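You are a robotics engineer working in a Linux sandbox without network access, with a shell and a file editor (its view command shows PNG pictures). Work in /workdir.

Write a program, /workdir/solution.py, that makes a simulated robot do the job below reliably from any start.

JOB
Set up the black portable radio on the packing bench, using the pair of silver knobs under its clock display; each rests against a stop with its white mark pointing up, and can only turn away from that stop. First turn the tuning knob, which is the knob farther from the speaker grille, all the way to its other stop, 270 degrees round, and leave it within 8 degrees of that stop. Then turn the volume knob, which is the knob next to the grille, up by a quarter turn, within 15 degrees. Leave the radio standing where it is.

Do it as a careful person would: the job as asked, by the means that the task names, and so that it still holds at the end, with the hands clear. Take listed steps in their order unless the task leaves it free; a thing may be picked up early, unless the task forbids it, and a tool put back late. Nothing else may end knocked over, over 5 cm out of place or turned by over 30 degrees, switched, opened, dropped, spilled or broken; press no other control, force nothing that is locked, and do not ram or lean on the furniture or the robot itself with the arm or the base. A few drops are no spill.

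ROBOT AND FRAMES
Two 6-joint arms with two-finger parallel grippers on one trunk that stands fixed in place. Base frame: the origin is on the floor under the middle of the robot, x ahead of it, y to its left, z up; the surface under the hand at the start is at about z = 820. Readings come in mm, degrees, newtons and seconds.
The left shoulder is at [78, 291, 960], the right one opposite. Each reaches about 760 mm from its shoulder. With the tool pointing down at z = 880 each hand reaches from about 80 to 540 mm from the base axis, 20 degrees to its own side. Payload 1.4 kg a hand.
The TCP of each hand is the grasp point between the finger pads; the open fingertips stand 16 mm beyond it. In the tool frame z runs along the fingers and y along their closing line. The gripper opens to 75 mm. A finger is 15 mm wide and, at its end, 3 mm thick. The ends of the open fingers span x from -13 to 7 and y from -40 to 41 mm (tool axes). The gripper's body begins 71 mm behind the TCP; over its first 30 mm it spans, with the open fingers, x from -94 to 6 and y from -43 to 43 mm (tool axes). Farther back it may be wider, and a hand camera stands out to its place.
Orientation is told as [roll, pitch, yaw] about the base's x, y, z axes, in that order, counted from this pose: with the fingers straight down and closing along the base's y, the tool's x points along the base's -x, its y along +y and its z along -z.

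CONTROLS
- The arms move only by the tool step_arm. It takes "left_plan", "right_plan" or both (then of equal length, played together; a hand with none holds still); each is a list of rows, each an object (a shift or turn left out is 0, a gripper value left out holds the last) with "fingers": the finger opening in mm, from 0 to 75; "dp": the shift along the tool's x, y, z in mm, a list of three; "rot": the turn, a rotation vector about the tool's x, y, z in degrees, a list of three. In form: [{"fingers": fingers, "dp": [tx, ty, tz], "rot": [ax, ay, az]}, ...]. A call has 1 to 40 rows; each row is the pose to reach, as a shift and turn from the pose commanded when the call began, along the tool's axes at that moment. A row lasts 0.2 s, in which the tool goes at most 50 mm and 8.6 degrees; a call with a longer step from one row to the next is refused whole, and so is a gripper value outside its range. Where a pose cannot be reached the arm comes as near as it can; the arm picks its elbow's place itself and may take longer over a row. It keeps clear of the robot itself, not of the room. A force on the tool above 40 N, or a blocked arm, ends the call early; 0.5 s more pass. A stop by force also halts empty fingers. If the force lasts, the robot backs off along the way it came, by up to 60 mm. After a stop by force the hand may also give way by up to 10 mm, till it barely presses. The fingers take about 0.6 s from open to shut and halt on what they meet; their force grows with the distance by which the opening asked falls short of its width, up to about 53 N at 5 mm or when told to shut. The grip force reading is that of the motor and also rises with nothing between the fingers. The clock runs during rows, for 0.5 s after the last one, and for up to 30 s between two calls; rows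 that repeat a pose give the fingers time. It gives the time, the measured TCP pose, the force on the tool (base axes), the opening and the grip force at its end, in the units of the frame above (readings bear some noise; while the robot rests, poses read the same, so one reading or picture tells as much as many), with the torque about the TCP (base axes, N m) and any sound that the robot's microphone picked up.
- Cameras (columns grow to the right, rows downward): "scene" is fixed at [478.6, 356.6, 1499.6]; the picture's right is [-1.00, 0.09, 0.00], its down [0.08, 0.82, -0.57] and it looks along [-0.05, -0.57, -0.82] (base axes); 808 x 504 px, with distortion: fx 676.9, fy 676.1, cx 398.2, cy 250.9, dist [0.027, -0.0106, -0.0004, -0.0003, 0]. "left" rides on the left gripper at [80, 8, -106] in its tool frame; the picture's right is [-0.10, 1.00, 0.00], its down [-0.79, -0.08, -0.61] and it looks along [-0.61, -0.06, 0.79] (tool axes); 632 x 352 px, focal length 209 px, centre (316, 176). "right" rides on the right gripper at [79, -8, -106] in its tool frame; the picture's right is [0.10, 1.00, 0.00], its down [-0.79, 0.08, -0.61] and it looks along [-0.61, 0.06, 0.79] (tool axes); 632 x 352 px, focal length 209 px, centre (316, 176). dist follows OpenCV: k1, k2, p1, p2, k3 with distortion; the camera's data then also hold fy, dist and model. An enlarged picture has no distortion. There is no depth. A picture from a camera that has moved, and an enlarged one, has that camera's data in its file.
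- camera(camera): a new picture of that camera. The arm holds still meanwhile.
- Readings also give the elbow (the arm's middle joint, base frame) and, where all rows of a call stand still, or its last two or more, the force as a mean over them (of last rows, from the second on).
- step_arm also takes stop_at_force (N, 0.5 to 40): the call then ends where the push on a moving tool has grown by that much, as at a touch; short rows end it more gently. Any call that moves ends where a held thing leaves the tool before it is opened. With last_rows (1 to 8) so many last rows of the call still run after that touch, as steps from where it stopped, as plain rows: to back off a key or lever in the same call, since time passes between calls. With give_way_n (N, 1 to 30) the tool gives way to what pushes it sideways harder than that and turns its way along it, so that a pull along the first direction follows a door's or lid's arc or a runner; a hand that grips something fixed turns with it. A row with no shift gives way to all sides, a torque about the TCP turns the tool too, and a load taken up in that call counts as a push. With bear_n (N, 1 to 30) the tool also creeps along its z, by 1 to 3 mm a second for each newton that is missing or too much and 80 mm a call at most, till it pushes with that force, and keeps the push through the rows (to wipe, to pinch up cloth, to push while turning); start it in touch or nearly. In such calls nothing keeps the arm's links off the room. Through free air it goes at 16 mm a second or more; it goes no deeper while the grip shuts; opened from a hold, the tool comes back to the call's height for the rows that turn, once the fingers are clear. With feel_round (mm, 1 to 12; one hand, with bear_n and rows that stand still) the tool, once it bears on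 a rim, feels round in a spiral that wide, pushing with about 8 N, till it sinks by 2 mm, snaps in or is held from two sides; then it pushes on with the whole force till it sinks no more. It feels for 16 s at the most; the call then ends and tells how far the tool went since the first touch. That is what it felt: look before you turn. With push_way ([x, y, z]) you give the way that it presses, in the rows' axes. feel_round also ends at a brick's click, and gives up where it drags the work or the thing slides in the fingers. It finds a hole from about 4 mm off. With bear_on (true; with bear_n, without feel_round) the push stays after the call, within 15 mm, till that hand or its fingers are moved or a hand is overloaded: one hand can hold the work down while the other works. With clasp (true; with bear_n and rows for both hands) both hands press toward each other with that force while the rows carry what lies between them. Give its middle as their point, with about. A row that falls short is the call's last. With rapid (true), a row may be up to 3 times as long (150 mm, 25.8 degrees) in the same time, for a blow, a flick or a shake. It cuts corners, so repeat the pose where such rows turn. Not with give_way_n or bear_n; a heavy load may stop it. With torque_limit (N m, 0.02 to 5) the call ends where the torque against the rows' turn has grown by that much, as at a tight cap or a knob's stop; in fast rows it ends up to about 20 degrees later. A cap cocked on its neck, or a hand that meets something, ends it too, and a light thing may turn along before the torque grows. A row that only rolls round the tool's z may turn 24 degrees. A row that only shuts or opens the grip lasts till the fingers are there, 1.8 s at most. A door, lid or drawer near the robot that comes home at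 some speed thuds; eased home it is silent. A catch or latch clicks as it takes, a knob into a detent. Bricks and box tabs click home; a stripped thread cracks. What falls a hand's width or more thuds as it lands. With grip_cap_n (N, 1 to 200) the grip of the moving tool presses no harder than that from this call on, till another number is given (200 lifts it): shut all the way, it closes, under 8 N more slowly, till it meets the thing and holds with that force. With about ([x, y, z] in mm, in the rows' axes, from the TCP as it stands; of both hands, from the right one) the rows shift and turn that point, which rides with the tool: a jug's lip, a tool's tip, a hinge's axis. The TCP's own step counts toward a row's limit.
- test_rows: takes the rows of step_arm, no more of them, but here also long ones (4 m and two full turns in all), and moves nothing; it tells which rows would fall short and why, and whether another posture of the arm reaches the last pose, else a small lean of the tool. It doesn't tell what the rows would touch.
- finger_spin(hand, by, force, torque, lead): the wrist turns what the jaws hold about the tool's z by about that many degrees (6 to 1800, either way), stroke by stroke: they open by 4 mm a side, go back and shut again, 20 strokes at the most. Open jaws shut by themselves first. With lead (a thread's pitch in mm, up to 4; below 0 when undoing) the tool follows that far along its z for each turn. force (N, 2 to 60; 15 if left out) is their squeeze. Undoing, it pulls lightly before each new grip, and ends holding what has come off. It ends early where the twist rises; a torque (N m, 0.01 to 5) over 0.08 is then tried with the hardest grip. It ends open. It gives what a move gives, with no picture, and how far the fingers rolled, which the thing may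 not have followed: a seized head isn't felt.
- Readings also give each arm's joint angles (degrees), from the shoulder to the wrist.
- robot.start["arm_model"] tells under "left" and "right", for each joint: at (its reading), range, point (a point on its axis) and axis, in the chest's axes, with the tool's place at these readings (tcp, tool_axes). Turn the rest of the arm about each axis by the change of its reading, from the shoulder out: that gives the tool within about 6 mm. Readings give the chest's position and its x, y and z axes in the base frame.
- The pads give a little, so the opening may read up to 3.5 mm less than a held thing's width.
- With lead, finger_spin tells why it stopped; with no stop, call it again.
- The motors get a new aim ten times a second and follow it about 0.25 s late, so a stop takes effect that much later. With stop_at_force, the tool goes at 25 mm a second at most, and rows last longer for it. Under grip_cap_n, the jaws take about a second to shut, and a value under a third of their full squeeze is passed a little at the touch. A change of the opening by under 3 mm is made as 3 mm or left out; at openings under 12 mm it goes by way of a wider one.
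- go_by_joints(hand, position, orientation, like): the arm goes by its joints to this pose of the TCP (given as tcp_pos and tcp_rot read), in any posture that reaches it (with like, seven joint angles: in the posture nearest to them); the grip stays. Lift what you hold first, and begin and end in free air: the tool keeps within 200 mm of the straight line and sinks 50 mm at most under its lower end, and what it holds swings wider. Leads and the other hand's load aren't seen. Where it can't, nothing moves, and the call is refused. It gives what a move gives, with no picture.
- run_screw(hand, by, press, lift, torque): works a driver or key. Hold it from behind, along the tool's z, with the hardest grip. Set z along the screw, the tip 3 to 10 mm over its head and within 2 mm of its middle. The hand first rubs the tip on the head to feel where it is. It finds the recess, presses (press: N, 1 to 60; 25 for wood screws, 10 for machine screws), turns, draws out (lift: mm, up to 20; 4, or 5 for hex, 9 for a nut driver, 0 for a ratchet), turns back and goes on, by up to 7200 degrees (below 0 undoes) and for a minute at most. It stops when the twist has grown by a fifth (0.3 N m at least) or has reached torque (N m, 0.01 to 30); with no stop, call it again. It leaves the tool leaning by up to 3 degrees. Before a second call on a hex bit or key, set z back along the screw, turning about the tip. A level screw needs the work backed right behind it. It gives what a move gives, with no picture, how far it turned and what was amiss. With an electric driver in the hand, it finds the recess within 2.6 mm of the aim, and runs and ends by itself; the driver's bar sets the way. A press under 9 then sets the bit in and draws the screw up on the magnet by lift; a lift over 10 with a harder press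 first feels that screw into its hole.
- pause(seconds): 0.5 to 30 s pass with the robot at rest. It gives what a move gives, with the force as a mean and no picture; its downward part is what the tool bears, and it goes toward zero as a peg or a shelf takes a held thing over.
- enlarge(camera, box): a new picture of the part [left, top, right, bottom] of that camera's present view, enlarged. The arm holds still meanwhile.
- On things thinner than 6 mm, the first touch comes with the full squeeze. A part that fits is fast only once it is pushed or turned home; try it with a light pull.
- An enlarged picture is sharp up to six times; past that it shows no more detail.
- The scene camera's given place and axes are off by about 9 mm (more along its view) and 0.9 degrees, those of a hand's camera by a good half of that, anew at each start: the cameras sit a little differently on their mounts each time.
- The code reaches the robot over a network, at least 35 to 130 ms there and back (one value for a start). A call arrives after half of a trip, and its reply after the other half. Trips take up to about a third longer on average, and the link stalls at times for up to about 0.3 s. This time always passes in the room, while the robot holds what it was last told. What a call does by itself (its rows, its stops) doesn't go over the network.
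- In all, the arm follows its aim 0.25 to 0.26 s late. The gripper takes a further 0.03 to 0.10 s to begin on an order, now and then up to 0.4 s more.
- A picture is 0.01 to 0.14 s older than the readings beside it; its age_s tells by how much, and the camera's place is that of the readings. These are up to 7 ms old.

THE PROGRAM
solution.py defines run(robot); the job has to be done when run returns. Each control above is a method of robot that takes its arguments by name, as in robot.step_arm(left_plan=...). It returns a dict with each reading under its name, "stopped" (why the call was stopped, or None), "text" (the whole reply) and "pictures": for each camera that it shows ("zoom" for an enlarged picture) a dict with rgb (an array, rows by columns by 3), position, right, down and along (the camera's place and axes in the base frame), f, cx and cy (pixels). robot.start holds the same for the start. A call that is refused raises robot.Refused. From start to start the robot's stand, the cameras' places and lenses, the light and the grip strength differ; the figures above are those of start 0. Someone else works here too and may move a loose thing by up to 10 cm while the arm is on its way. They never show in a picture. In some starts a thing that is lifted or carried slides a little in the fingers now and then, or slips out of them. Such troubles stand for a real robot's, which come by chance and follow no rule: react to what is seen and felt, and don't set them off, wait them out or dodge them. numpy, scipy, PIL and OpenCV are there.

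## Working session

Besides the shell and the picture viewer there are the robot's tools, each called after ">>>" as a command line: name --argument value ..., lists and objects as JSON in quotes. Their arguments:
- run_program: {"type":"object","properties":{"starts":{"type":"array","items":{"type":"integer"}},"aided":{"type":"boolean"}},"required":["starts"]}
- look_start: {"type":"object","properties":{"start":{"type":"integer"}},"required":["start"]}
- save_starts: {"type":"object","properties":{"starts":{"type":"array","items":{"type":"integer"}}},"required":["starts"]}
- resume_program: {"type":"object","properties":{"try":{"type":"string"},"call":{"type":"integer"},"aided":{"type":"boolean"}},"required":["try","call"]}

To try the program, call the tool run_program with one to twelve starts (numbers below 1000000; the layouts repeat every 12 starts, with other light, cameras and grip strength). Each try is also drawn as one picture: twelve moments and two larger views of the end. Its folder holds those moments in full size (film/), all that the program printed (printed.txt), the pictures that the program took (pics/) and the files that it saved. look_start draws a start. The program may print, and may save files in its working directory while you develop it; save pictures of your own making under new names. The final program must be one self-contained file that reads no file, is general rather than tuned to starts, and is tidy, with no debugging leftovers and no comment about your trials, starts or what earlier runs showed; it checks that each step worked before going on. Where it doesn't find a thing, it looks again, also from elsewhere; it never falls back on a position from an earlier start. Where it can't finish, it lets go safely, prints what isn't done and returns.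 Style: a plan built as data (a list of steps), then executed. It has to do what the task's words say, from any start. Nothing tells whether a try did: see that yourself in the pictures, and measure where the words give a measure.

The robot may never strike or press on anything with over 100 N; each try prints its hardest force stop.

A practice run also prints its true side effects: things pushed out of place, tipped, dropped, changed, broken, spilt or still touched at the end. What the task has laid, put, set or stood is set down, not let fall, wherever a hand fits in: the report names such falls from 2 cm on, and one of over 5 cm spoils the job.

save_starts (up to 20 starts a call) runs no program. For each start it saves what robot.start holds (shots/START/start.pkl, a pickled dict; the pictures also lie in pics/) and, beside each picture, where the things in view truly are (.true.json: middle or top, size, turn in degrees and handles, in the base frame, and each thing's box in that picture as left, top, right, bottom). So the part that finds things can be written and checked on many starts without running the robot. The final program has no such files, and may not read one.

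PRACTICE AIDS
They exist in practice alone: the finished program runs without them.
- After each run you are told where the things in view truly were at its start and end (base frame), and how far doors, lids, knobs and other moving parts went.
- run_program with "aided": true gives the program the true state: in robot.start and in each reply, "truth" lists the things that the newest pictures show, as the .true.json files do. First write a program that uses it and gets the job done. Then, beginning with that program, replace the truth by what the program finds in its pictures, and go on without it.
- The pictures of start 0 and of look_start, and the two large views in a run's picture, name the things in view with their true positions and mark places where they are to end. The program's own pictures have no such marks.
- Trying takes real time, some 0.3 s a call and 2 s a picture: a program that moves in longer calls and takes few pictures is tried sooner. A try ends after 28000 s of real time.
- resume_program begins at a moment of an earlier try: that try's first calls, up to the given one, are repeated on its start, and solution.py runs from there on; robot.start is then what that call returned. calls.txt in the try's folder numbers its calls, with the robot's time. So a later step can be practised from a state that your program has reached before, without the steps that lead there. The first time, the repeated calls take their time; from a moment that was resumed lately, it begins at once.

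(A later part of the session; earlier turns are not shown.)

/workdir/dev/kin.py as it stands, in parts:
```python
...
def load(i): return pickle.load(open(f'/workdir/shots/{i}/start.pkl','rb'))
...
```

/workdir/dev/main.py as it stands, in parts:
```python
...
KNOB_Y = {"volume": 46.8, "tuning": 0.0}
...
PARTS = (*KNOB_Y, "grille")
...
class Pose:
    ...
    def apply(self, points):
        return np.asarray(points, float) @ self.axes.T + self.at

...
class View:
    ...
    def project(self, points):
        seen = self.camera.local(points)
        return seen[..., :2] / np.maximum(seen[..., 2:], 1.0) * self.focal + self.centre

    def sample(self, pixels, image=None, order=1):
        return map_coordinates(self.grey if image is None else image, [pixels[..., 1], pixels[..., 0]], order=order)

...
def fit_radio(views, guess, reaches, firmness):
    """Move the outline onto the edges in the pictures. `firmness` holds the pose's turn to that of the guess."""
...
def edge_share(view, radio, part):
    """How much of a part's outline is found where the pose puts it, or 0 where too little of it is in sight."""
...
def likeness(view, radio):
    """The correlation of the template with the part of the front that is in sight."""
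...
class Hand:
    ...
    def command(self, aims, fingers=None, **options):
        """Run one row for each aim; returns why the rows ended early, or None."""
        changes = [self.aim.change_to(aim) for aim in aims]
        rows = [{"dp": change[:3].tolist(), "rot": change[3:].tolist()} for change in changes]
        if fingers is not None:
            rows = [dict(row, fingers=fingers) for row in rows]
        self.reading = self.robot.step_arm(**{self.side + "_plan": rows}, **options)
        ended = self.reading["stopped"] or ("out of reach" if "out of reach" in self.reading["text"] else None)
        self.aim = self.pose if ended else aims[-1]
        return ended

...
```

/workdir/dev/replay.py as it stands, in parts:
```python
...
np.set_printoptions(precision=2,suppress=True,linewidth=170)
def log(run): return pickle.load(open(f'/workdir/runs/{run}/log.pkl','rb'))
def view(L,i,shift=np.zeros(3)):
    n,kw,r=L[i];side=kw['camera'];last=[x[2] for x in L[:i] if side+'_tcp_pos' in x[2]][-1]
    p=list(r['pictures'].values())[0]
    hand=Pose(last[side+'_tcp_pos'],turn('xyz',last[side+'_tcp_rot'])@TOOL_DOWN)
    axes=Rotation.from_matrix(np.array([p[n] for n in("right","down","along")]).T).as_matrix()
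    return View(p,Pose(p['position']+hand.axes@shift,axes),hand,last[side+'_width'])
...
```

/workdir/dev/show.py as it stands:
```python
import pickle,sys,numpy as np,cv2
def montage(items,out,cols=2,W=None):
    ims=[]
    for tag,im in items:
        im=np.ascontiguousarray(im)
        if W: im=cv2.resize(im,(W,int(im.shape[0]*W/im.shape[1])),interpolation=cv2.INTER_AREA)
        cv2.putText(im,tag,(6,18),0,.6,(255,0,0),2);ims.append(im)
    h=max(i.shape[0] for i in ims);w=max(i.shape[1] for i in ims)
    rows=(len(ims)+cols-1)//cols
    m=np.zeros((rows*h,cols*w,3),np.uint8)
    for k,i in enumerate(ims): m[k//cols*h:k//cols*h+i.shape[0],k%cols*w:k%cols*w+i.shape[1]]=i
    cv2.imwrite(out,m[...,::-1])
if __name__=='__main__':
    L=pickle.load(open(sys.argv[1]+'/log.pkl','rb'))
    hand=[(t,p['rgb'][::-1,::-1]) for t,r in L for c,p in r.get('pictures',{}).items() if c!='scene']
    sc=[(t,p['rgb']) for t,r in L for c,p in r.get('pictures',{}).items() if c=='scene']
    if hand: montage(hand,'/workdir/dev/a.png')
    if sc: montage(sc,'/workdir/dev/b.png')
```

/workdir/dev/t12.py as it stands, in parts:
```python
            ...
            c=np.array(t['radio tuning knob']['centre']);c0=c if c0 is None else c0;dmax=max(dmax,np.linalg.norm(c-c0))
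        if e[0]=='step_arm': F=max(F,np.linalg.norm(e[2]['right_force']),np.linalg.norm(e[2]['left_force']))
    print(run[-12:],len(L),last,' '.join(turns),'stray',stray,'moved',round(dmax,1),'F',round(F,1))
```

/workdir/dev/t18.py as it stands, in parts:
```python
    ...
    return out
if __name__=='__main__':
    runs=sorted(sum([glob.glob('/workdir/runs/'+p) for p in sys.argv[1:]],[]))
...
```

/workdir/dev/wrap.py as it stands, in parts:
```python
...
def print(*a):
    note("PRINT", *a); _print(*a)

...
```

>>> run_program --starts '[3120,45121,77122,208123,319124,420125,531126,642127,753128,864129,975130,186131]'

```text
start 3120: the program ran to its end; ended at 206 s after 172 calls; force stops 0; side effects: none; picture: runs/015_start3120/film.png
truly, at the start (base frame, mm): radio tuning knob middle [451.0, 1.0, 876.0], turned to 0.0 degrees (shut 0.0, open 270.0); radio volume knob middle [451.0, 48.0, 876.0], turned to 0.0 degrees (shut 0.0, open 270.0); radio middle [502.0, 100.0, 916.0], turned -90.0 degrees; tagging gun middle [473.0, -370.0, 835.0], turned -70.0 degrees; tagging gun trigger middle [431.0, -366.0, 835.0], slid to -0.0 (shut 0.0, open 14.0); belt buckle middle [670.0, 100.0, 824.0], turned -69.0 degrees; belt pack middle [670.0, 360.0, 831.0], turned -85.0 degrees; belt buckle middle [670.0, 40.0, 824.0], turned -62.0 degrees; belt buckle middle [670.0, -20.0, 824.0], turned -55.0 degrees; belt buckle middle [730.0, 100.0, 824.0], turned -90.0 degrees
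truly, at the end (base frame, mm): radio tuning knob middle [451.0, 2.0, 876.0], turned to 270.0 degrees (shut 0.0, open 270.0); radio volume knob middle [451.0, 49.0, 876.0], turned to 90.3 degrees (shut 0.0, open 270.0); radio middle [502.0, 101.0, 916.0], turned -90.0 degrees; tagging gun middle [473.0, -370.0, 835.0], turned -70.0 degrees; tagging gun trigger middle [431.0, -366.0, 835.0], slid to -0.0 (shut 0.0, open 14.0); belt pack middle [670.0, 360.0, 831.0], turned -85.0 degrees
truly, parts that move: radio tuning knob turns from 0 (shut) to 270 (open) degrees: 0 at the start, 0 to 270 on the way, 270 at the end; radio volume knob turns from 0 (shut) to 270 (open) degrees: 0 at the start, 0 to 90.3 on the way, 90.3 at the end; tagging gun trigger slides from 0 (shut) to 14 (open) mm: -0 at the start, -0 to -0 on the way, -0 at the end
The tuning knob stands at 270 degrees.
The volume knob stands at 91 degrees.
The tuning knob stands at 270 degrees.
The volume knob stands at 91 degrees.
The radio is set up.

start 45121: the program ran to its end; ended at 193 s after 169 calls; force stops 0; side effects: none; picture: runs/015_start45121/film.png
truly, at the start (base frame, mm): radio tuning knob middle [401.0, -49.0, 876.0], turned to 0.0 degrees (shut 0.0, open 270.0); radio volume knob middle [401.0, -2.0, 876.0], turned to 0.0 degrees (shut 0.0, open 270.0); radio middle [452.0, 50.0, 916.0], turned -90.0 degrees; tagging gun middle [423.0, -420.0, 835.0], turned -70.0 degrees; tagging gun trigger middle [381.0, -416.0, 835.0], slid to -0.0 (shut 0.0, open 14.0); belt buckle middle [620.0, -70.0, 824.0], turned -55.0 degrees; belt buckle middle [620.0, 50.0, 824.0], turned -69.0 degrees; belt buckle middle [620.0, -10.0, 824.0], turned -62.0 degrees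; belt pack middle [620.0, 310.0, 831.0], turned -85.0 degrees; belt buckle middle [680.0, -70.0, 824.0], turned -76.0 degrees; belt buckle middle [680.0, 50.0, 824.0], turned -90.0 degrees; belt buckle middle [680.0, -10.0, 824.0], turned -83.0 degrees
truly, at the end (base frame, mm): radio tuning knob middle [401.0, -48.0, 876.0], turned to 270.0 degrees (shut 0.0, open 270.0); radio volume knob middle [401.0, -2.0, 876.0], turned to 90.3 degrees (shut 0.0, open 270.0); radio middle [452.0, 50.0, 916.0], turned -90.0 degrees; belt pack middle [620.0, 310.0, 831.0], turned -85.0 degrees; tagging gun middle [423.0, -420.0, 835.0], turned -70.0 degrees; tagging gun trigger middle [381.0, -416.0, 835.0], slid to -0.0 (shut 0.0, open 14.0); belt pack middle [620.0, 490.0, 831.0], turned -94.0 degrees; belt buckle middle [620.0, -70.0, 824.0], turned -55.0 degrees; belt buckle middle [620.0, -10.0, 824.0], turned -62.0 degrees; belt buckle middle [620.0, 50.0, 824.0], turned -69.0 degrees
truly, parts that move: radio tuning knob turns from 0 (shut) to 270 (open) degrees: 0 at the start, 0 to 270 on the way, 270 at the end; radio volume knob turns from 0 (shut) to 270 (open) degrees: 0 at the start, 0 to 90.3 on the way, 90.3 at the end; tagging gun trigger slides from 0 (shut) to 14 (open) mm: -0 at the start, -0 to -0 on the way, -0 at the end
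The tuning knob stands at 270 degrees.
The volume knob stands at 91 degrees.
The tuning knob stands at 270 degrees.
The volume knob stands at 91 degrees.
The radio is set up.

start 77122: the program ran to its end; ended at 187 s after 161 calls; force stops 0; side effects: none; picture: runs/015_start77122/film.png
truly, at the start (base frame, mm): radio tuning knob middle [501.0, -49.0, 876.0], turned to 0.0 degrees (shut 0.0, open 270.0); radio volume knob middle [501.0, -2.0, 876.0], turned to 0.0 degrees (shut 0.0, open 270.0); radio middle [552.0, 50.0, 916.0], turned -90.0 degrees; tagging gun middle [523.0, -420.0, 835.0], turned -70.0 degrees; tagging gun trigger middle [481.0, -416.0, 835.0], slid to -0.0 (shut 0.0, open 14.0)
truly, at the end (base frame, mm): radio tuning knob middle [500.0, -48.0, 876.0], turned to 269.9 degrees (shut 0.0, open 270.0); radio volume knob middle [501.0, -1.0, 876.0], turned to 90.2 degrees (shut 0.0, open 270.0); radio middle [552.0, 51.0, 916.0], turned -90.0 degrees; tagging gun middle [523.0, -420.0, 835.0], turned -70.0 degrees; tagging gun trigger middle [481.0, -416.0, 835.0], slid to -0.0 (shut 0.0, open 14.0)
truly, parts that move: radio tuning knob turns from 0 (shut) to 270 (open) degrees: 0 at the start, 0 to 269.9 on the way, 269.9 at the end; radio volume knob turns from 0 (shut) to 270 (open) degrees: 0 at the start, 0 to 90.2 on the way, 90.2 at the end; tagging gun trigger slides from 0 (shut) to 14 (open) mm: -0 at the start, -0 to -0 on the way, -0 at the end
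The tuning knob stands at 270 degrees.
The volume knob stands at 90 degrees.
The tuning knob stands at 269 degrees.
The volume knob stands at 90 degrees.
The radio is set up.

start 208123: the program ran to its end; ended at 202 s after 160 calls; force stops 0; side effects: none; picture: runs/015_start208123/film.png
truly, at the start (base frame, mm): radio tuning knob middle [451.0, -49.0, 876.0], turned to 0.0 degrees (shut 0.0, open 270.0); radio volume knob middle [451.0, -2.0, 876.0], turned to 0.0 degrees (shut 0.0, open 270.0); radio middle [502.0, 50.0, 916.0], turned -90.0 degrees; tagging gun middle [472.0, -420.0, 835.0], turned -70.0 degrees; tagging gun trigger middle [430.0, -416.0, 835.0], slid to -0.0 (shut 0.0, open 14.0); belt buckle middle [670.0, 50.0, 824.0], turned -69.0 degrees; belt buckle middle [670.0, -10.0, 824.0], turned -62.0 degrees; belt buckle middle [670.0, -70.0, 824.0], turned -55.0 degrees; belt pack middle [670.0, 310.0, 831.0], turned -85.0 degrees; belt buckle middle [730.0, 50.0, 824.0], turned -90.0 degrees
truly, at the end (base frame, mm): radio tuning knob middle [451.0, -48.0, 876.0], turned to 270.0 degrees (shut 0.0, open 270.0); radio volume knob middle [451.0, -2.0, 876.0], turned to 90.4 degrees (shut 0.0, open 270.0); radio middle [502.0, 50.0, 916.0], turned -90.0 degrees; tagging gun middle [472.0, -420.0, 835.0], turned -70.0 degrees; tagging gun trigger middle [430.0, -416.0, 835.0], slid to -0.0 (shut 0.0, open 14.0); belt pack middle [670.0, 310.0, 831.0], turned -85.0 degrees; belt pack middle [670.0, 490.0, 831.0], turned -94.0 degrees
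truly, parts that move: radio tuning knob turns from 0 (shut) to 270 (open) degrees: 0 at the start, 0 to 270 on the way, 270 at the end; radio volume knob turns from 0 (shut) to 270 (open) degrees: 0 at the start, 0 to 90.4 on the way, 90.4 at the end; tagging gun trigger slides from 0 (shut) to 14 (open) mm: -0 at the start, -0 to -0 on the way, -0 at the end
The tuning knob stands at 270 degrees.
The volume knob stands at 91 degrees.
The tuning knob stands at 270 degrees.
The volume knob stands at 91 degrees.
The radio is set up.

start 319124: the program ran to its end; ended at 191 s after 160 calls; force stops 0; side effects: none; picture: runs/015_start319124/film.png
truly, at the start (base frame, mm): radio tuning knob middle [451.0, 1.0, 876.0], turned to 0.0 degrees (shut 0.0, open 270.0); radio volume knob middle [451.0, 48.0, 876.0], turned to 0.0 degrees (shut 0.0, open 270.0); radio middle [502.0, 100.0, 916.0], turned -90.0 degrees; tagging gun middle [473.0, -370.0, 835.0], turned -70.0 degrees; tagging gun trigger middle [431.0, -366.0, 835.0], slid to -0.0 (shut 0.0, open 14.0); belt buckle middle [670.0, -20.0, 824.0], turned -55.0 degrees; belt buckle middle [670.0, 40.0, 824.0], turned -62.0 degrees; belt buckle middle [670.0, 100.0, 824.0], turned -69.0 degrees
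truly, at the end (base frame, mm): radio tuning knob middle [451.0, 2.0, 876.0], turned to 270.0 degrees (shut 0.0, open 270.0); radio volume knob middle [451.0, 49.0, 876.0], turned to 90.4 degrees (shut 0.0, open 270.0); radio middle [502.0, 101.0, 916.0], turned -90.0 degrees; tagging gun middle [473.0, -370.0, 835.0], turned -70.0 degrees; tagging gun trigger middle [431.0, -366.0, 835.0], slid to -0.0 (shut 0.0, open 14.0); belt pack middle [670.0, 360.0, 831.0], turned -85.0 degrees
truly, parts that move: radio tuning knob turns from 0 (shut) to 270 (open) degrees: 0 at the start, 0 to 270 on the way, 270 at the end; radio volume knob turns from 0 (shut) to 270 (open) degrees: 0 at the start, 0 to 90.4 on the way, 90.4 at the end; tagging gun trigger slides from 0 (shut) to 14 (open) mm: -0 at the start, -0 to -0 on the way, -0 at the end
The tuning knob stands at 269 degrees.
The volume knob stands at 91 degrees.
The tuning knob stands at 269 degrees.
The volume knob stands at 90 degrees.
The radio is set up.

start 420125: the program ran to its end; ended at 204 s after 167 calls; force stops 0; side effects: none; picture: runs/015_start420125/film.png
truly, at the start (base frame, mm): radio tuning knob middle [401.0, -49.0, 876.0], turned to 0.0 degrees (shut 0.0, open 270.0); radio volume knob middle [401.0, -2.0, 876.0], turned to 0.0 degrees (shut 0.0, open 270.0); radio middle [452.0, 50.0, 916.0], turned -90.0 degrees; tagging gun middle [423.0, -420.0, 835.0], turned -70.0 degrees; tagging gun trigger middle [381.0, -416.0, 835.0], slid to -0.0 (shut 0.0, open 14.0); belt buckle middle [620.0, 50.0, 824.0], turned -69.0 degrees; belt buckle middle [620.0, -70.0, 824.0], turned -55.0 degrees; belt buckle middle [620.0, -10.0, 824.0], turned -62.0 degrees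; belt pack middle [620.0, 310.0, 831.0], turned -85.0 degrees; belt buckle middle [680.0, 50.0, 824.0], turned -90.0 degrees; belt buckle middle [680.0, -70.0, 824.0], turned -76.0 degrees; belt buckle middle [680.0, -10.0, 824.0], turned -83.0 degrees
truly, at the end (base frame, mm): radio tuning knob middle [401.0, -49.0, 876.0], turned to 270.0 degrees (shut 0.0, open 270.0); radio volume knob middle [401.0, -2.0, 876.0], turned to 89.3 degrees (shut 0.0, open 270.0); radio middle [452.0, 50.0, 916.0], turned -90.0 degrees; belt pack middle [620.0, 310.0, 831.0], turned -85.0 degrees; tagging gun middle [423.0, -420.0, 835.0], turned -70.0 degrees; belt pack middle [620.0, 490.0, 831.0], turned -94.0 degrees; tagging gun trigger middle [381.0, -416.0, 835.0], slid to -0.0 (shut 0.0, open 14.0); belt buckle middle [620.0, -70.0, 824.0], turned -55.0 degrees; belt buckle middle [620.0, -10.0, 824.0], turned -62.0 degrees; belt buckle middle [620.0, 50.0, 824.0], turned -69.0 degrees
truly, parts that move: radio tuning knob turns from 0 (shut) to 270 (open) degrees: 0 at the start, 0 to 270 on the way, 270 at the end; radio volume knob turns from 0 (shut) to 270 (open) degrees: 0 at the start, 0 to 89.3 on the way, 89.3 at the end; tagging gun trigger slides from 0 (shut) to 14 (open) mm: -0 at the start, -0 to -0 on the way, -0 at the end
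The tuning knob stands at 270 degrees.
The volume knob stands at 89 degrees.
The tuning knob stands at 270 degrees.
The volume knob stands at 89 degrees.
The radio is set up.

start 531126: the program ran to its end; ended at 210 s after 163 calls; force stops 0; side effects: none; picture: runs/015_start531126/film.png
truly, at the start (base frame, mm): radio tuning knob middle [501.0, -49.0, 876.0], turned to 0.0 degrees (shut 0.0, open 270.0); radio volume knob middle [501.0, -2.0, 876.0], turned to 0.0 degrees (shut 0.0, open 270.0); radio middle [552.0, 50.0, 916.0], turned -90.0 degrees; tagging gun trigger middle [480.0, -416.0, 835.0], slid to -0.0 (shut 0.0, open 14.0); tagging gun middle [522.0, -420.0, 835.0], turned -70.0 degrees
truly, at the end (base frame, mm): radio tuning knob middle [500.0, -48.0, 876.0], turned to 270.0 degrees (shut 0.0, open 270.0); radio volume knob middle [500.0, -1.0, 876.0], turned to 90.5 degrees (shut 0.0, open 270.0); radio middle [552.0, 50.0, 916.0], turned -90.0 degrees; tagging gun middle [522.0, -420.0, 835.0], turned -70.0 degrees; tagging gun trigger middle [480.0, -416.0, 835.0], slid to -0.0 (shut 0.0, open 14.0)
truly, parts that move: radio tuning knob turns from 0 (shut) to 270 (open) degrees: 0 at the start, 0 to 270 on the way, 270 at the end; radio volume knob turns from 0 (shut) to 270 (open) degrees: 0 at the start, 0 to 90.5 on the way, 90.5 at the end; tagging gun trigger slides from 0 (shut) to 14 (open) mm: -0 at the start, -0 to -0 on the way, -0 at the end
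The tuning knob stands at 270 degrees.
The volume knob stands at 91 degrees.
The tuning knob stands at 270 degrees.
The volume knob stands at 91 degrees.
The radio is set up.

start 642127: the program ran to its end; ended at 198 s after 165 calls; force stops 0; side effects: none; picture: runs/015_start642127/film.png
truly, at the start (base frame, mm): radio tuning knob middle [451.0, -49.0, 876.0], turned to 0.0 degrees (shut 0.0, open 270.0); radio volume knob middle [451.0, -2.0, 876.0], turned to 0.0 degrees (shut 0.0, open 270.0); radio middle [502.0, 50.0, 916.0], turned -90.0 degrees; tagging gun middle [472.0, -420.0, 835.0], turned -70.0 degrees; tagging gun trigger middle [430.0, -416.0, 835.0], slid to -0.0 (shut 0.0, open 14.0); belt buckle middle [670.0, 50.0, 824.0], turned -69.0 degrees; belt buckle middle [670.0, -10.0, 824.0], turned -62.0 degrees; belt buckle middle [670.0, -70.0, 824.0], turned -55.0 degrees; belt pack middle [670.0, 310.0, 831.0], turned -85.0 degrees; belt buckle middle [730.0, 50.0, 824.0], turned -90.0 degrees
truly, at the end (base frame, mm): radio tuning knob middle [451.0, -48.0, 876.0], turned to 270.0 degrees (shut 0.0, open 270.0); radio volume knob middle [451.0, -2.0, 876.0], turned to 89.9 degrees (shut 0.0, open 270.0); radio middle [502.0, 50.0, 916.0], turned -90.0 degrees; tagging gun middle [472.0, -420.0, 835.0], turned -70.0 degrees; tagging gun trigger middle [430.0, -416.0, 835.0], slid to -0.0 (shut 0.0, open 14.0); belt pack middle [670.0, 310.0, 831.0], turned -85.0 degrees; belt pack middle [670.0, 490.0, 831.0], turned -94.0 degrees
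truly, parts that move: radio tuning knob turns from 0 (shut) to 270 (open) degrees: 0 at the start, 0 to 270 on the way, 270 at the end; radio volume knob turns from 0 (shut) to 270 (open) degrees: 0 at the start, 0 to 89.9 on the way, 89.9 at the end; tagging gun trigger slides from 0 (shut) to 14 (open) mm: -0 at the start, -0 to -0 on the way, -0 at the end
The tuning knob stands at 270 degrees.
The volume knob stands at 90 degrees.
The tuning knob stands at 270 degrees.
The volume knob stands at 90 degrees.
The radio is set up.

start 753128: the program ran to its end; ended at 197 s after 165 calls; force stops 0; side effects: none; picture: runs/015_start753128/film.png
truly, at the start (base frame, mm): radio tuning knob middle [451.0, 1.0, 876.0], turned to 0.0 degrees (shut 0.0, open 270.0); radio volume knob middle [451.0, 48.0, 876.0], turned to 0.0 degrees (shut 0.0, open 270.0); radio middle [502.0, 100.0, 916.0], turned -90.0 degrees; tagging gun middle [473.0, -370.0, 835.0], turned -70.0 degrees; tagging gun trigger middle [431.0, -366.0, 835.0], slid to -0.0 (shut 0.0, open 14.0); belt buckle middle [670.0, 100.0, 824.0], turned -69.0 degrees; belt buckle middle [670.0, 40.0, 824.0], turned -62.0 degrees; belt buckle middle [670.0, -20.0, 824.0], turned -55.0 degrees
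truly, at the end (base frame, mm): radio tuning knob middle [451.0, 2.0, 876.0], turned to 270.0 degrees (shut 0.0, open 270.0); radio volume knob middle [451.0, 49.0, 876.0], turned to 90.0 degrees (shut 0.0, open 270.0); radio middle [502.0, 101.0, 916.0], turned -90.0 degrees; tagging gun middle [473.0, -370.0, 835.0], turned -70.0 degrees; tagging gun trigger middle [431.0, -366.0, 835.0], slid to -0.0 (shut 0.0, open 14.0); belt pack middle [670.0, 360.0, 831.0], turned -85.0 degrees
truly, parts that move: radio tuning knob turns from 0 (shut) to 270 (open) degrees: 0 at the start, 0 to 270 on the way, 270 at the end; radio volume knob turns from 0 (shut) to 270 (open) degrees: 0 at the start, 0 to 90 on the way, 90 at the end; tagging gun trigger slides from 0 (shut) to 14 (open) mm: -0 at the start, -0 to -0 on the way, -0 at the end
The tuning knob stands at 270 degrees.
The volume knob stands at 91 degrees.
The tuning knob stands at 269 degrees.
The volume knob stands at 91 degrees.
The radio is set up.

start 864129: the program ran to its end; ended at 200 s after 172 calls; force stops 0; side effects: none; picture: runs/015_start864129/film.png
truly, at the start (base frame, mm): radio tuning knob middle [401.0, -49.0, 876.0], turned to 0.0 degrees (shut 0.0, open 270.0); radio volume knob middle [401.0, -2.0, 876.0], turned to 0.0 degrees (shut 0.0, open 270.0); radio middle [452.0, 50.0, 916.0], turned -90.0 degrees; tagging gun middle [423.0, -420.0, 835.0], turned -70.0 degrees; tagging gun trigger middle [381.0, -416.0, 835.0], slid to -0.0 (shut 0.0, open 14.0); belt buckle middle [620.0, 50.0, 824.0], turned -69.0 degrees; belt buckle middle [620.0, -10.0, 824.0], turned -62.0 degrees; belt buckle middle [620.0, -70.0, 824.0], turned -55.0 degrees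; belt pack middle [620.0, 310.0, 831.0], turned -85.0 degrees; belt buckle middle [680.0, 50.0, 824.0], turned -90.0 degrees; belt buckle middle [680.0, -10.0, 824.0], turned -83.0 degrees; belt buckle middle [680.0, -70.0, 824.0], turned -76.0 degrees
truly, at the end (base frame, mm): radio tuning knob middle [401.0, -49.0, 876.0], turned to 270.0 degrees (shut 0.0, open 270.0); radio volume knob middle [401.0, -2.0, 876.0], turned to 90.1 degrees (shut 0.0, open 270.0); radio middle [452.0, 50.0, 916.0], turned -90.0 degrees; belt pack middle [620.0, 310.0, 831.0], turned -85.0 degrees; tagging gun middle [423.0, -420.0, 835.0], turned -70.0 degrees; tagging gun trigger middle [381.0, -416.0, 835.0], slid to -0.0 (shut 0.0, open 14.0); belt pack middle [620.0, 490.0, 831.0], turned -94.0 degrees; belt buckle middle [620.0, -70.0, 824.0], turned -55.0 degrees; belt buckle middle [620.0, -10.0, 824.0], turned -62.0 degrees; belt buckle middle [620.0, 50.0, 824.0], turned -69.0 degrees
truly, parts that move: radio tuning knob turns from 0 (shut) to 270 (open) degrees: 0 at the start, 0 to 270 on the way, 270 at the end; radio volume knob turns from 0 (shut) to 270 (open) degrees: 0 at the start, 0 to 90.1 on the way, 90.1 at the end; tagging gun trigger slides from 0 (shut) to 14 (open) mm: -0 at the start, -0 to -0 on the way, -0 at the end
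The tuning knob stands at 270 degrees.
The volume knob stands at 90 degrees.
The tuning knob stands at 270 degrees.
The volume knob stands at 90 degrees.
The radio is set up.

start 975130: the program ran to its end; ended at 196 s after 161 calls; force stops 0; side effects: none; picture: runs/015_start975130/film.png
truly, at the start (base frame, mm): radio tuning knob middle [501.0, -49.0, 876.0], turned to 0.0 degrees (shut 0.0, open 270.0); radio volume knob middle [501.0, -2.0, 876.0], turned to 0.0 degrees (shut 0.0, open 270.0); radio middle [552.0, 50.0, 916.0], turned -90.0 degrees; tagging gun trigger middle [481.0, -416.0, 835.0], slid to -0.0 (shut 0.0, open 14.0); tagging gun middle [523.0, -420.0, 835.0], turned -70.0 degrees
truly, at the end (base frame, mm): radio tuning knob middle [501.0, -48.0, 876.0], turned to 269.8 degrees (shut 0.0, open 270.0); radio volume knob middle [501.0, -1.0, 876.0], turned to 90.3 degrees (shut 0.0, open 270.0); radio middle [552.0, 51.0, 916.0], turned -90.0 degrees; tagging gun middle [523.0, -420.0, 835.0], turned -70.0 degrees; tagging gun trigger middle [481.0, -416.0, 835.0], slid to -0.0 (shut 0.0, open 14.0)
truly, parts that move: radio tuning knob turns from 0 (shut) to 270 (open) degrees: 0 at the start, 0 to 269.8 on the way, 269.8 at the end; radio volume knob turns from 0 (shut) to 270 (open) degrees: 0 at the start, 0 to 90.3 on the way, 90.3 at the end; tagging gun trigger slides from 0 (shut) to 14 (open) mm: -0 at the start, -0 to -0 on the way, -0 at the end
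The tuning knob stands at 269 degrees.
The volume knob stands at 91 degrees.
The tuning knob stands at 270 degrees.
The volume knob stands at 91 degrees.
The radio is set up.

start 186131: the program ran to its end; ended at 197 s after 163 calls; force stops 0; side effects: none; picture: runs/015_start186131/film.png
truly, at the start (base frame, mm): radio tuning knob middle [451.0, -49.0, 876.0], turned to 0.0 degrees (shut 0.0, open 270.0); radio volume knob middle [451.0, -2.0, 876.0], turned to 0.0 degrees (shut 0.0, open 270.0); radio middle [502.0, 50.0, 916.0], turned -90.0 degrees; tagging gun middle [473.0, -420.0, 835.0], turned -70.0 degrees; tagging gun trigger middle [431.0, -416.0, 835.0], slid to -0.0 (shut 0.0, open 14.0); belt buckle middle [670.0, -70.0, 824.0], turned -55.0 degrees; belt buckle middle [670.0, -10.0, 824.0], turned -62.0 degrees; belt buckle middle [670.0, 50.0, 824.0], turned -69.0 degrees
truly, at the end (base frame, mm): radio tuning knob middle [450.0, -48.0, 876.0], turned to 270.0 degrees (shut 0.0, open 270.0); radio volume knob middle [450.0, -1.0, 876.0], turned to 90.4 degrees (shut 0.0, open 270.0); radio middle [502.0, 51.0, 916.0], turned -90.0 degrees; tagging gun middle [473.0, -420.0, 835.0], turned -70.0 degrees; tagging gun trigger middle [431.0, -416.0, 835.0], slid to -0.0 (shut 0.0, open 14.0); belt pack middle [670.0, 310.0, 831.0], turned -85.0 degrees; belt pack middle [670.0, 490.0, 831.0], turned -94.0 degrees; belt buckle middle [670.0, -70.0, 824.0], turned -55.0 degrees
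truly, parts that move: radio tuning knob turns from 0 (shut) to 270 (open) degrees: 0 at the start, 0 to 270 on the way, 270 at the end; radio volume knob turns from 0 (shut) to 270 (open) degrees: 0 at the start, 0 to 90.4 on the way, 90.4 at the end; tagging gun trigger slides from 0 (shut) to 14 (open) mm: -0 at the start, -0 to -0 on the way, -0 at the end
The tuning knob stands at 270 degrees.
The volume knob stands at 90 degrees.
The tuning knob stands at 270 degrees.
The volume knob stands at 91 degrees.
The radio is set up.
```

```bash
cd /workdir/dev && cat > t20.py <<'E'
from replay import *
import glob,os,re
from multiprocessing import Pool
cv2.setNumThreads(1)
def one(run):
    L=log(os.path.basename(run));own=[];oth=[];lk=[];glare=[];none=0
    for i,e in enumerate(L):
        if '_obs' in e[2]:
            o=e[2]['_obs'];r=Pose(o['at'],o['axes']);k=o['knob'];w=view(L,i-1,o['shift']);c=view(L,i,o['shift'])
            f=fit_radio([w],r,(9,5,3,1.5),1.0);sh={p:edge_share(w,f,p) for p in PARTS}
            own.append(sh.pop(k));oth.append(max(sh.values()));lk.append(likeness(w,f));none+=o['angle'] is None
            y,z=np.meshgrid(*[np.linspace(-7,7,15)]*2)
            glare.append(c.sample(c.project(r.apply(np.stack([0*y-16,y+KNOB_Y[k],z],-1)))).mean())
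    T=open(run+'/notes.txt').read()
    num=lambda s:np.array([float(x) for x in s.split()])
    M=np.array([[np.linalg.norm(num(a)),abs(num(b)).max()] for a,b in re.findall(r'miss \[(.*?)\] trim \[(.*?)\]',T)])
    D=np.array([[np.linalg.norm(num(b)),np.linalg.norm(num(a)-num(b)/2)] for a,b in re.findall(r'drift \w+ \S+ \S+ \[(.*?)\] \[(.*?)\]',T)])
    st=[e[2]['stopped'] for e in L if e[0]=='step_arm' and e[2]['stopped']]
    F=max(np.linalg.norm(e[2]['right_force']) for e in L if e[0]=='step_arm')
    return f"{os.path.basename(run):16s} own {min(own):.2f} oth {min(oth):.2f} like {min(lk):.2f} face {max(glare):.0f} none {none} entry {M[::2,0].max():.1f} grip {M[1::2,0].max():.1f} trim {M[:,1].max():.1f} drift {D.max(0)} strokes {len(D)} searchNone {T.count('search None')} shiftNone {T.count('shift None')} lost {T.count('LOST')} F {F:.0f} stops {len(st)}"
if __name__=='__main__':
    for l in Pool(2).map(one,sorted(sum([glob.glob('/workdir/runs/'+p) for p in sys.argv[1:]],[]))): print(l)
E
python3 t20.py '014*' '015*'
```

```text
014_start940008  own 0.90 oth 0.86 like 0.50 face 248 none 0 entry 3.9 grip 1.8 trim 3.5 drift [12.25  1.94] strokes 7 searchNone 0 shiftNone 0 lost 0 F 10 stops 0
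015_start186131  own 0.96 oth 0.94 like 0.51 face 245 none 0 entry 2.7 grip 1.6 trim 2.7 drift [6.97 1.46] strokes 7 searchNone 0 shiftNone 0 lost 0 F 7 stops 0
015_start208123  own 1.00 oth 0.97 like 0.56 face 231 none 0 entry 2.6 grip 2.0 trim 2.3 drift [4.53 1.41] strokes 7 searchNone 0 shiftNone 0 lost 0 F 8 stops 0
015_start3120    own 1.00 oth 0.99 like 0.53 face 217 none 0 entry 4.2 grip 1.7 trim 7.1 drift [12.45  2.21] strokes 7 searchNone 0 shiftNone 0 lost 0 F 10 stops 0
015_start319124  own 0.98 oth 0.98 like 0.63 face 236 none 0 entry 3.3 grip 1.9 trim 3.1 drift [3.06 1.74] strokes 7 searchNone 0 shiftNone 0 lost 0 F 10 stops 0
015_start420125  own 1.00 oth 1.00 like 0.50 face 145 none 0 entry 3.6 grip 1.9 trim 3.4 drift [6.31 1.26] strokes 7 searchNone 0 shiftNone 0 lost 0 F 8 stops 0
015_start45121   own 1.00 oth 1.00 like 0.50 face 163 none 0 entry 4.2 grip 3.1 trim 5.5 drift [6.79 1.28] strokes 7 searchNone 0 shiftNone 0 lost 0 F 8 stops 0
015_start531126  own 0.94 oth 0.97 like 0.60 face 177 none 0 entry 3.7 grip 2.0 trim 2.2 drift [5.86 1.99] strokes 7 searchNone 0 shiftNone 0 lost 0 F 11 stops 0
015_start642127  own 1.00 oth 0.98 like 0.60 face 190 none 0 entry 3.4 grip 1.9 trim 5.3 drift [4.65 1.57] strokes 7 searchNone 0 shiftNone 0 lost 0 F 8 stops 0
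015_start753128  own 1.00 oth 1.00 like 0.63 face 235 none 0 entry 4.3 grip 1.8 trim 5.9 drift [3.79 1.66] strokes 7 searchNone 0 shiftNone 0 lost 0 F 8 stops 0
015_start77122   own 0.97 oth 0.98 like 0.62 face 219 none 0 entry 3.5 grip 1.6 trim 3.5 drift [2.41 1.54] strokes 7 searchNone 0 shiftNone 0 lost 0 F 9 stops 1
015_start864129  own 1.00 oth 0.99 like 0.49 face 138 none 0 entry 4.3 grip 1.6 trim 6.5 drift [5.84 1.68] strokes 7 searchNone 0 shiftNone 0 lost 0 F 7 stops 0
015_start975130  own 0.94 oth 1.00 like 0.57 face 166 none 1 entry 3.7 grip 1.6 trim 3.9 drift [2.34 1.37] strokes 7 searchNone 0 shiftNone 0 lost 0 F 7 stops 1
```

View /workdir/runs/015_start420125/film.png

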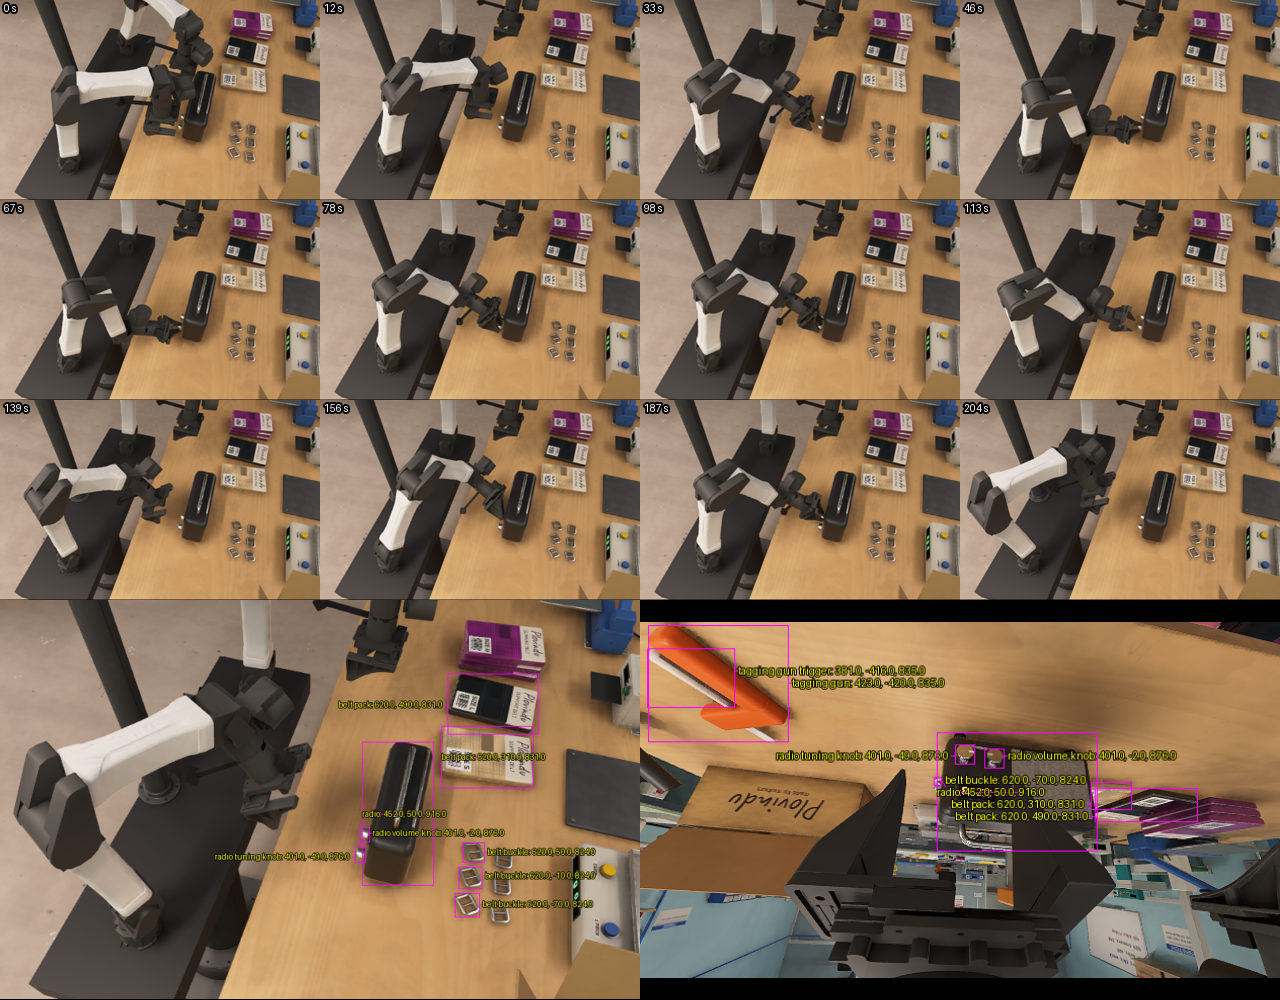

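```bash
cd /workdir && python3 - <<'E'
import pickle
for r in ('015_start77122','015_start975130'):
    L=pickle.load(open(f'runs/{r}/log.pkl','rb'))
    print([(i,e[2]['stopped']) for i,e in enumerate(L) if e[0]=='step_arm' and e[2]['stopped']])
E
cp dev/main.py dev/final_v2.py && cp dev/main.py solution.py && python3 -m py_compile solution.py && awk 'length>120{print FILENAME": "FNR}' solution.py; wc -l solution.py; python3 -m pyflakes solution.py 2>&1 | head; diff dev/final_v1.py solution.py; grep -nE "open\(|pickle|truth" solution.py
```

```text
[(89, 'stopped in row 21 (right hand): the torque grew by the amount asked; the commanded pose is now the measured one')]
[(89, 'stopped in row 21 (right hand): the torque grew by the amount asked; the commanded pose is now the measured one')]
682 solution.py
python3.13: No module named pyflakes
18c18
< # The radio's front. A knob's rim and face are told by how far they stand out; rectangles are (y0, y1, z0, z1).
---
> # The radio's front. A knob's rim, face and mark are told by how far they stand out; rectangles are (y0, y1, z0, z1).
20,21c20,22
< KNOB_RADIUS, KNOB_RIM, KNOB_FACE = 13.15, 14.5, 17.4
< MARK_SPAN, MARK_WIDTH = (6.0, 10.5), 2.1
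---
> KNOB_RADIUS, KNOB_RIM = 13.15, 14.5
> FACE_RADIUS, KNOB_FACE = 11.5, 16.4
> MARK_SPAN, MARK_WIDTH, MARK_TOP = (6.0, 10.5), 2.1, 17.4
241c242
<     slack = 1.0 if part == "grille" else 2.0
---
>     slack = 1.0 if part == "grille" else 2.6
282a284,315
> def seen_level(view, frame):
>     """Whether the camera is nearly level with a knob, where its face may glare; from above it mirrors the bench."""
>     eye = frame.local(view.camera.at)
>     return eye[2] < 0.09 * np.linalg.norm(eye)
> 
> 
> def knob_shift(view, frame, pitch=0.1, reach=35):
>     """The shift that lays a knob's rim and its face's edge on edges of a close picture, up to `reach` pitches aside.
> 
>     Glare can hide either circle or make one pass for the other, so both are matched together.
>     """
>     y, z = np.meshgrid(*[np.arange(-145 - reach, 146 + reach) * pitch] * 2)
>     pixels = view.project(frame.apply(np.stack([0 * y - KNOB_RIM, y, z], axis=-1))).astype(np.float32)
>     flat = cv2.GaussianBlur(cv2.remap(np.log(view.rgb + 20), pixels, None, cv2.INTER_LINEAR), (0, 0), 0.15 / pitch)
>     slope_z, slope_y = np.gradient(flat, axis=(0, 1))
>     radial = np.linalg.norm(slope_y * y[..., None] + slope_z * z[..., None], axis=-1) / np.hypot(y, z).clip(pitch)
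>     edges = np.sqrt(radial).astype(np.float32)
>     sheet = np.stack([y, z], axis=-1)[reach:-reach, reach:-reach]
>     sight = np.array([-KNOB_RIM, 0, 0]) - frame.local(view.camera.at)
>     distance, sight = sight[0], sight / sight[0]
>     found = []
>     for depth in np.arange(-12, 12.1, 0.5):
>         circles = np.zeros(sheet.shape[:2], np.float32)
>         for radius, nearer in ((KNOB_RADIUS, 0.0), (FACE_RADIUS, KNOB_FACE - KNOB_RIM)):
>             off = np.linalg.norm(sheet - nearer * sight[1:], axis=-1) - radius * distance / (distance + depth - nearer)
>             circle = np.exp(-(off / pitch) ** 2)
>             circles += circle / circle.sum()
>         _, score, _, place = cv2.minMaxLoc(cv2.matchTemplate(edges, circles, cv2.TM_CCORR))
>         found.append((score, depth * sight + [0, *(np.array(place) - reach) * pitch]))
>     return max(found, key=lambda item: item[0])[1]
> 
> 
290c323
<     pixels = view.project(frame.apply(np.stack([np.full(y.shape, -KNOB_FACE), y, z], axis=-1)))
---
>     pixels = view.project(frame.apply(np.stack([np.full(y.shape, -MARK_TOP), y, z], axis=-1)))
486,487c519,524
<         close = self.hand.look_closely(wide, radio.apply([-KNOB_RIM, KNOB_Y[knob], 0]), 48)
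<         self.radio = fit_radio([wide, close], radio, (2, 1), 2.0)
---
>         self.radio = radio
>         close = self.hand.look_closely(wide, self.frame(knob).apply([-KNOB_RIM, 0, 0]), 48)
>         if seen_level(close, self.frame(knob)):
>             self.radio = radio * Pose(knob_shift(close, self.frame(knob)))
>         else:
>             self.radio = fit_radio([wide, close], radio, (2, 1), 2.0)
```

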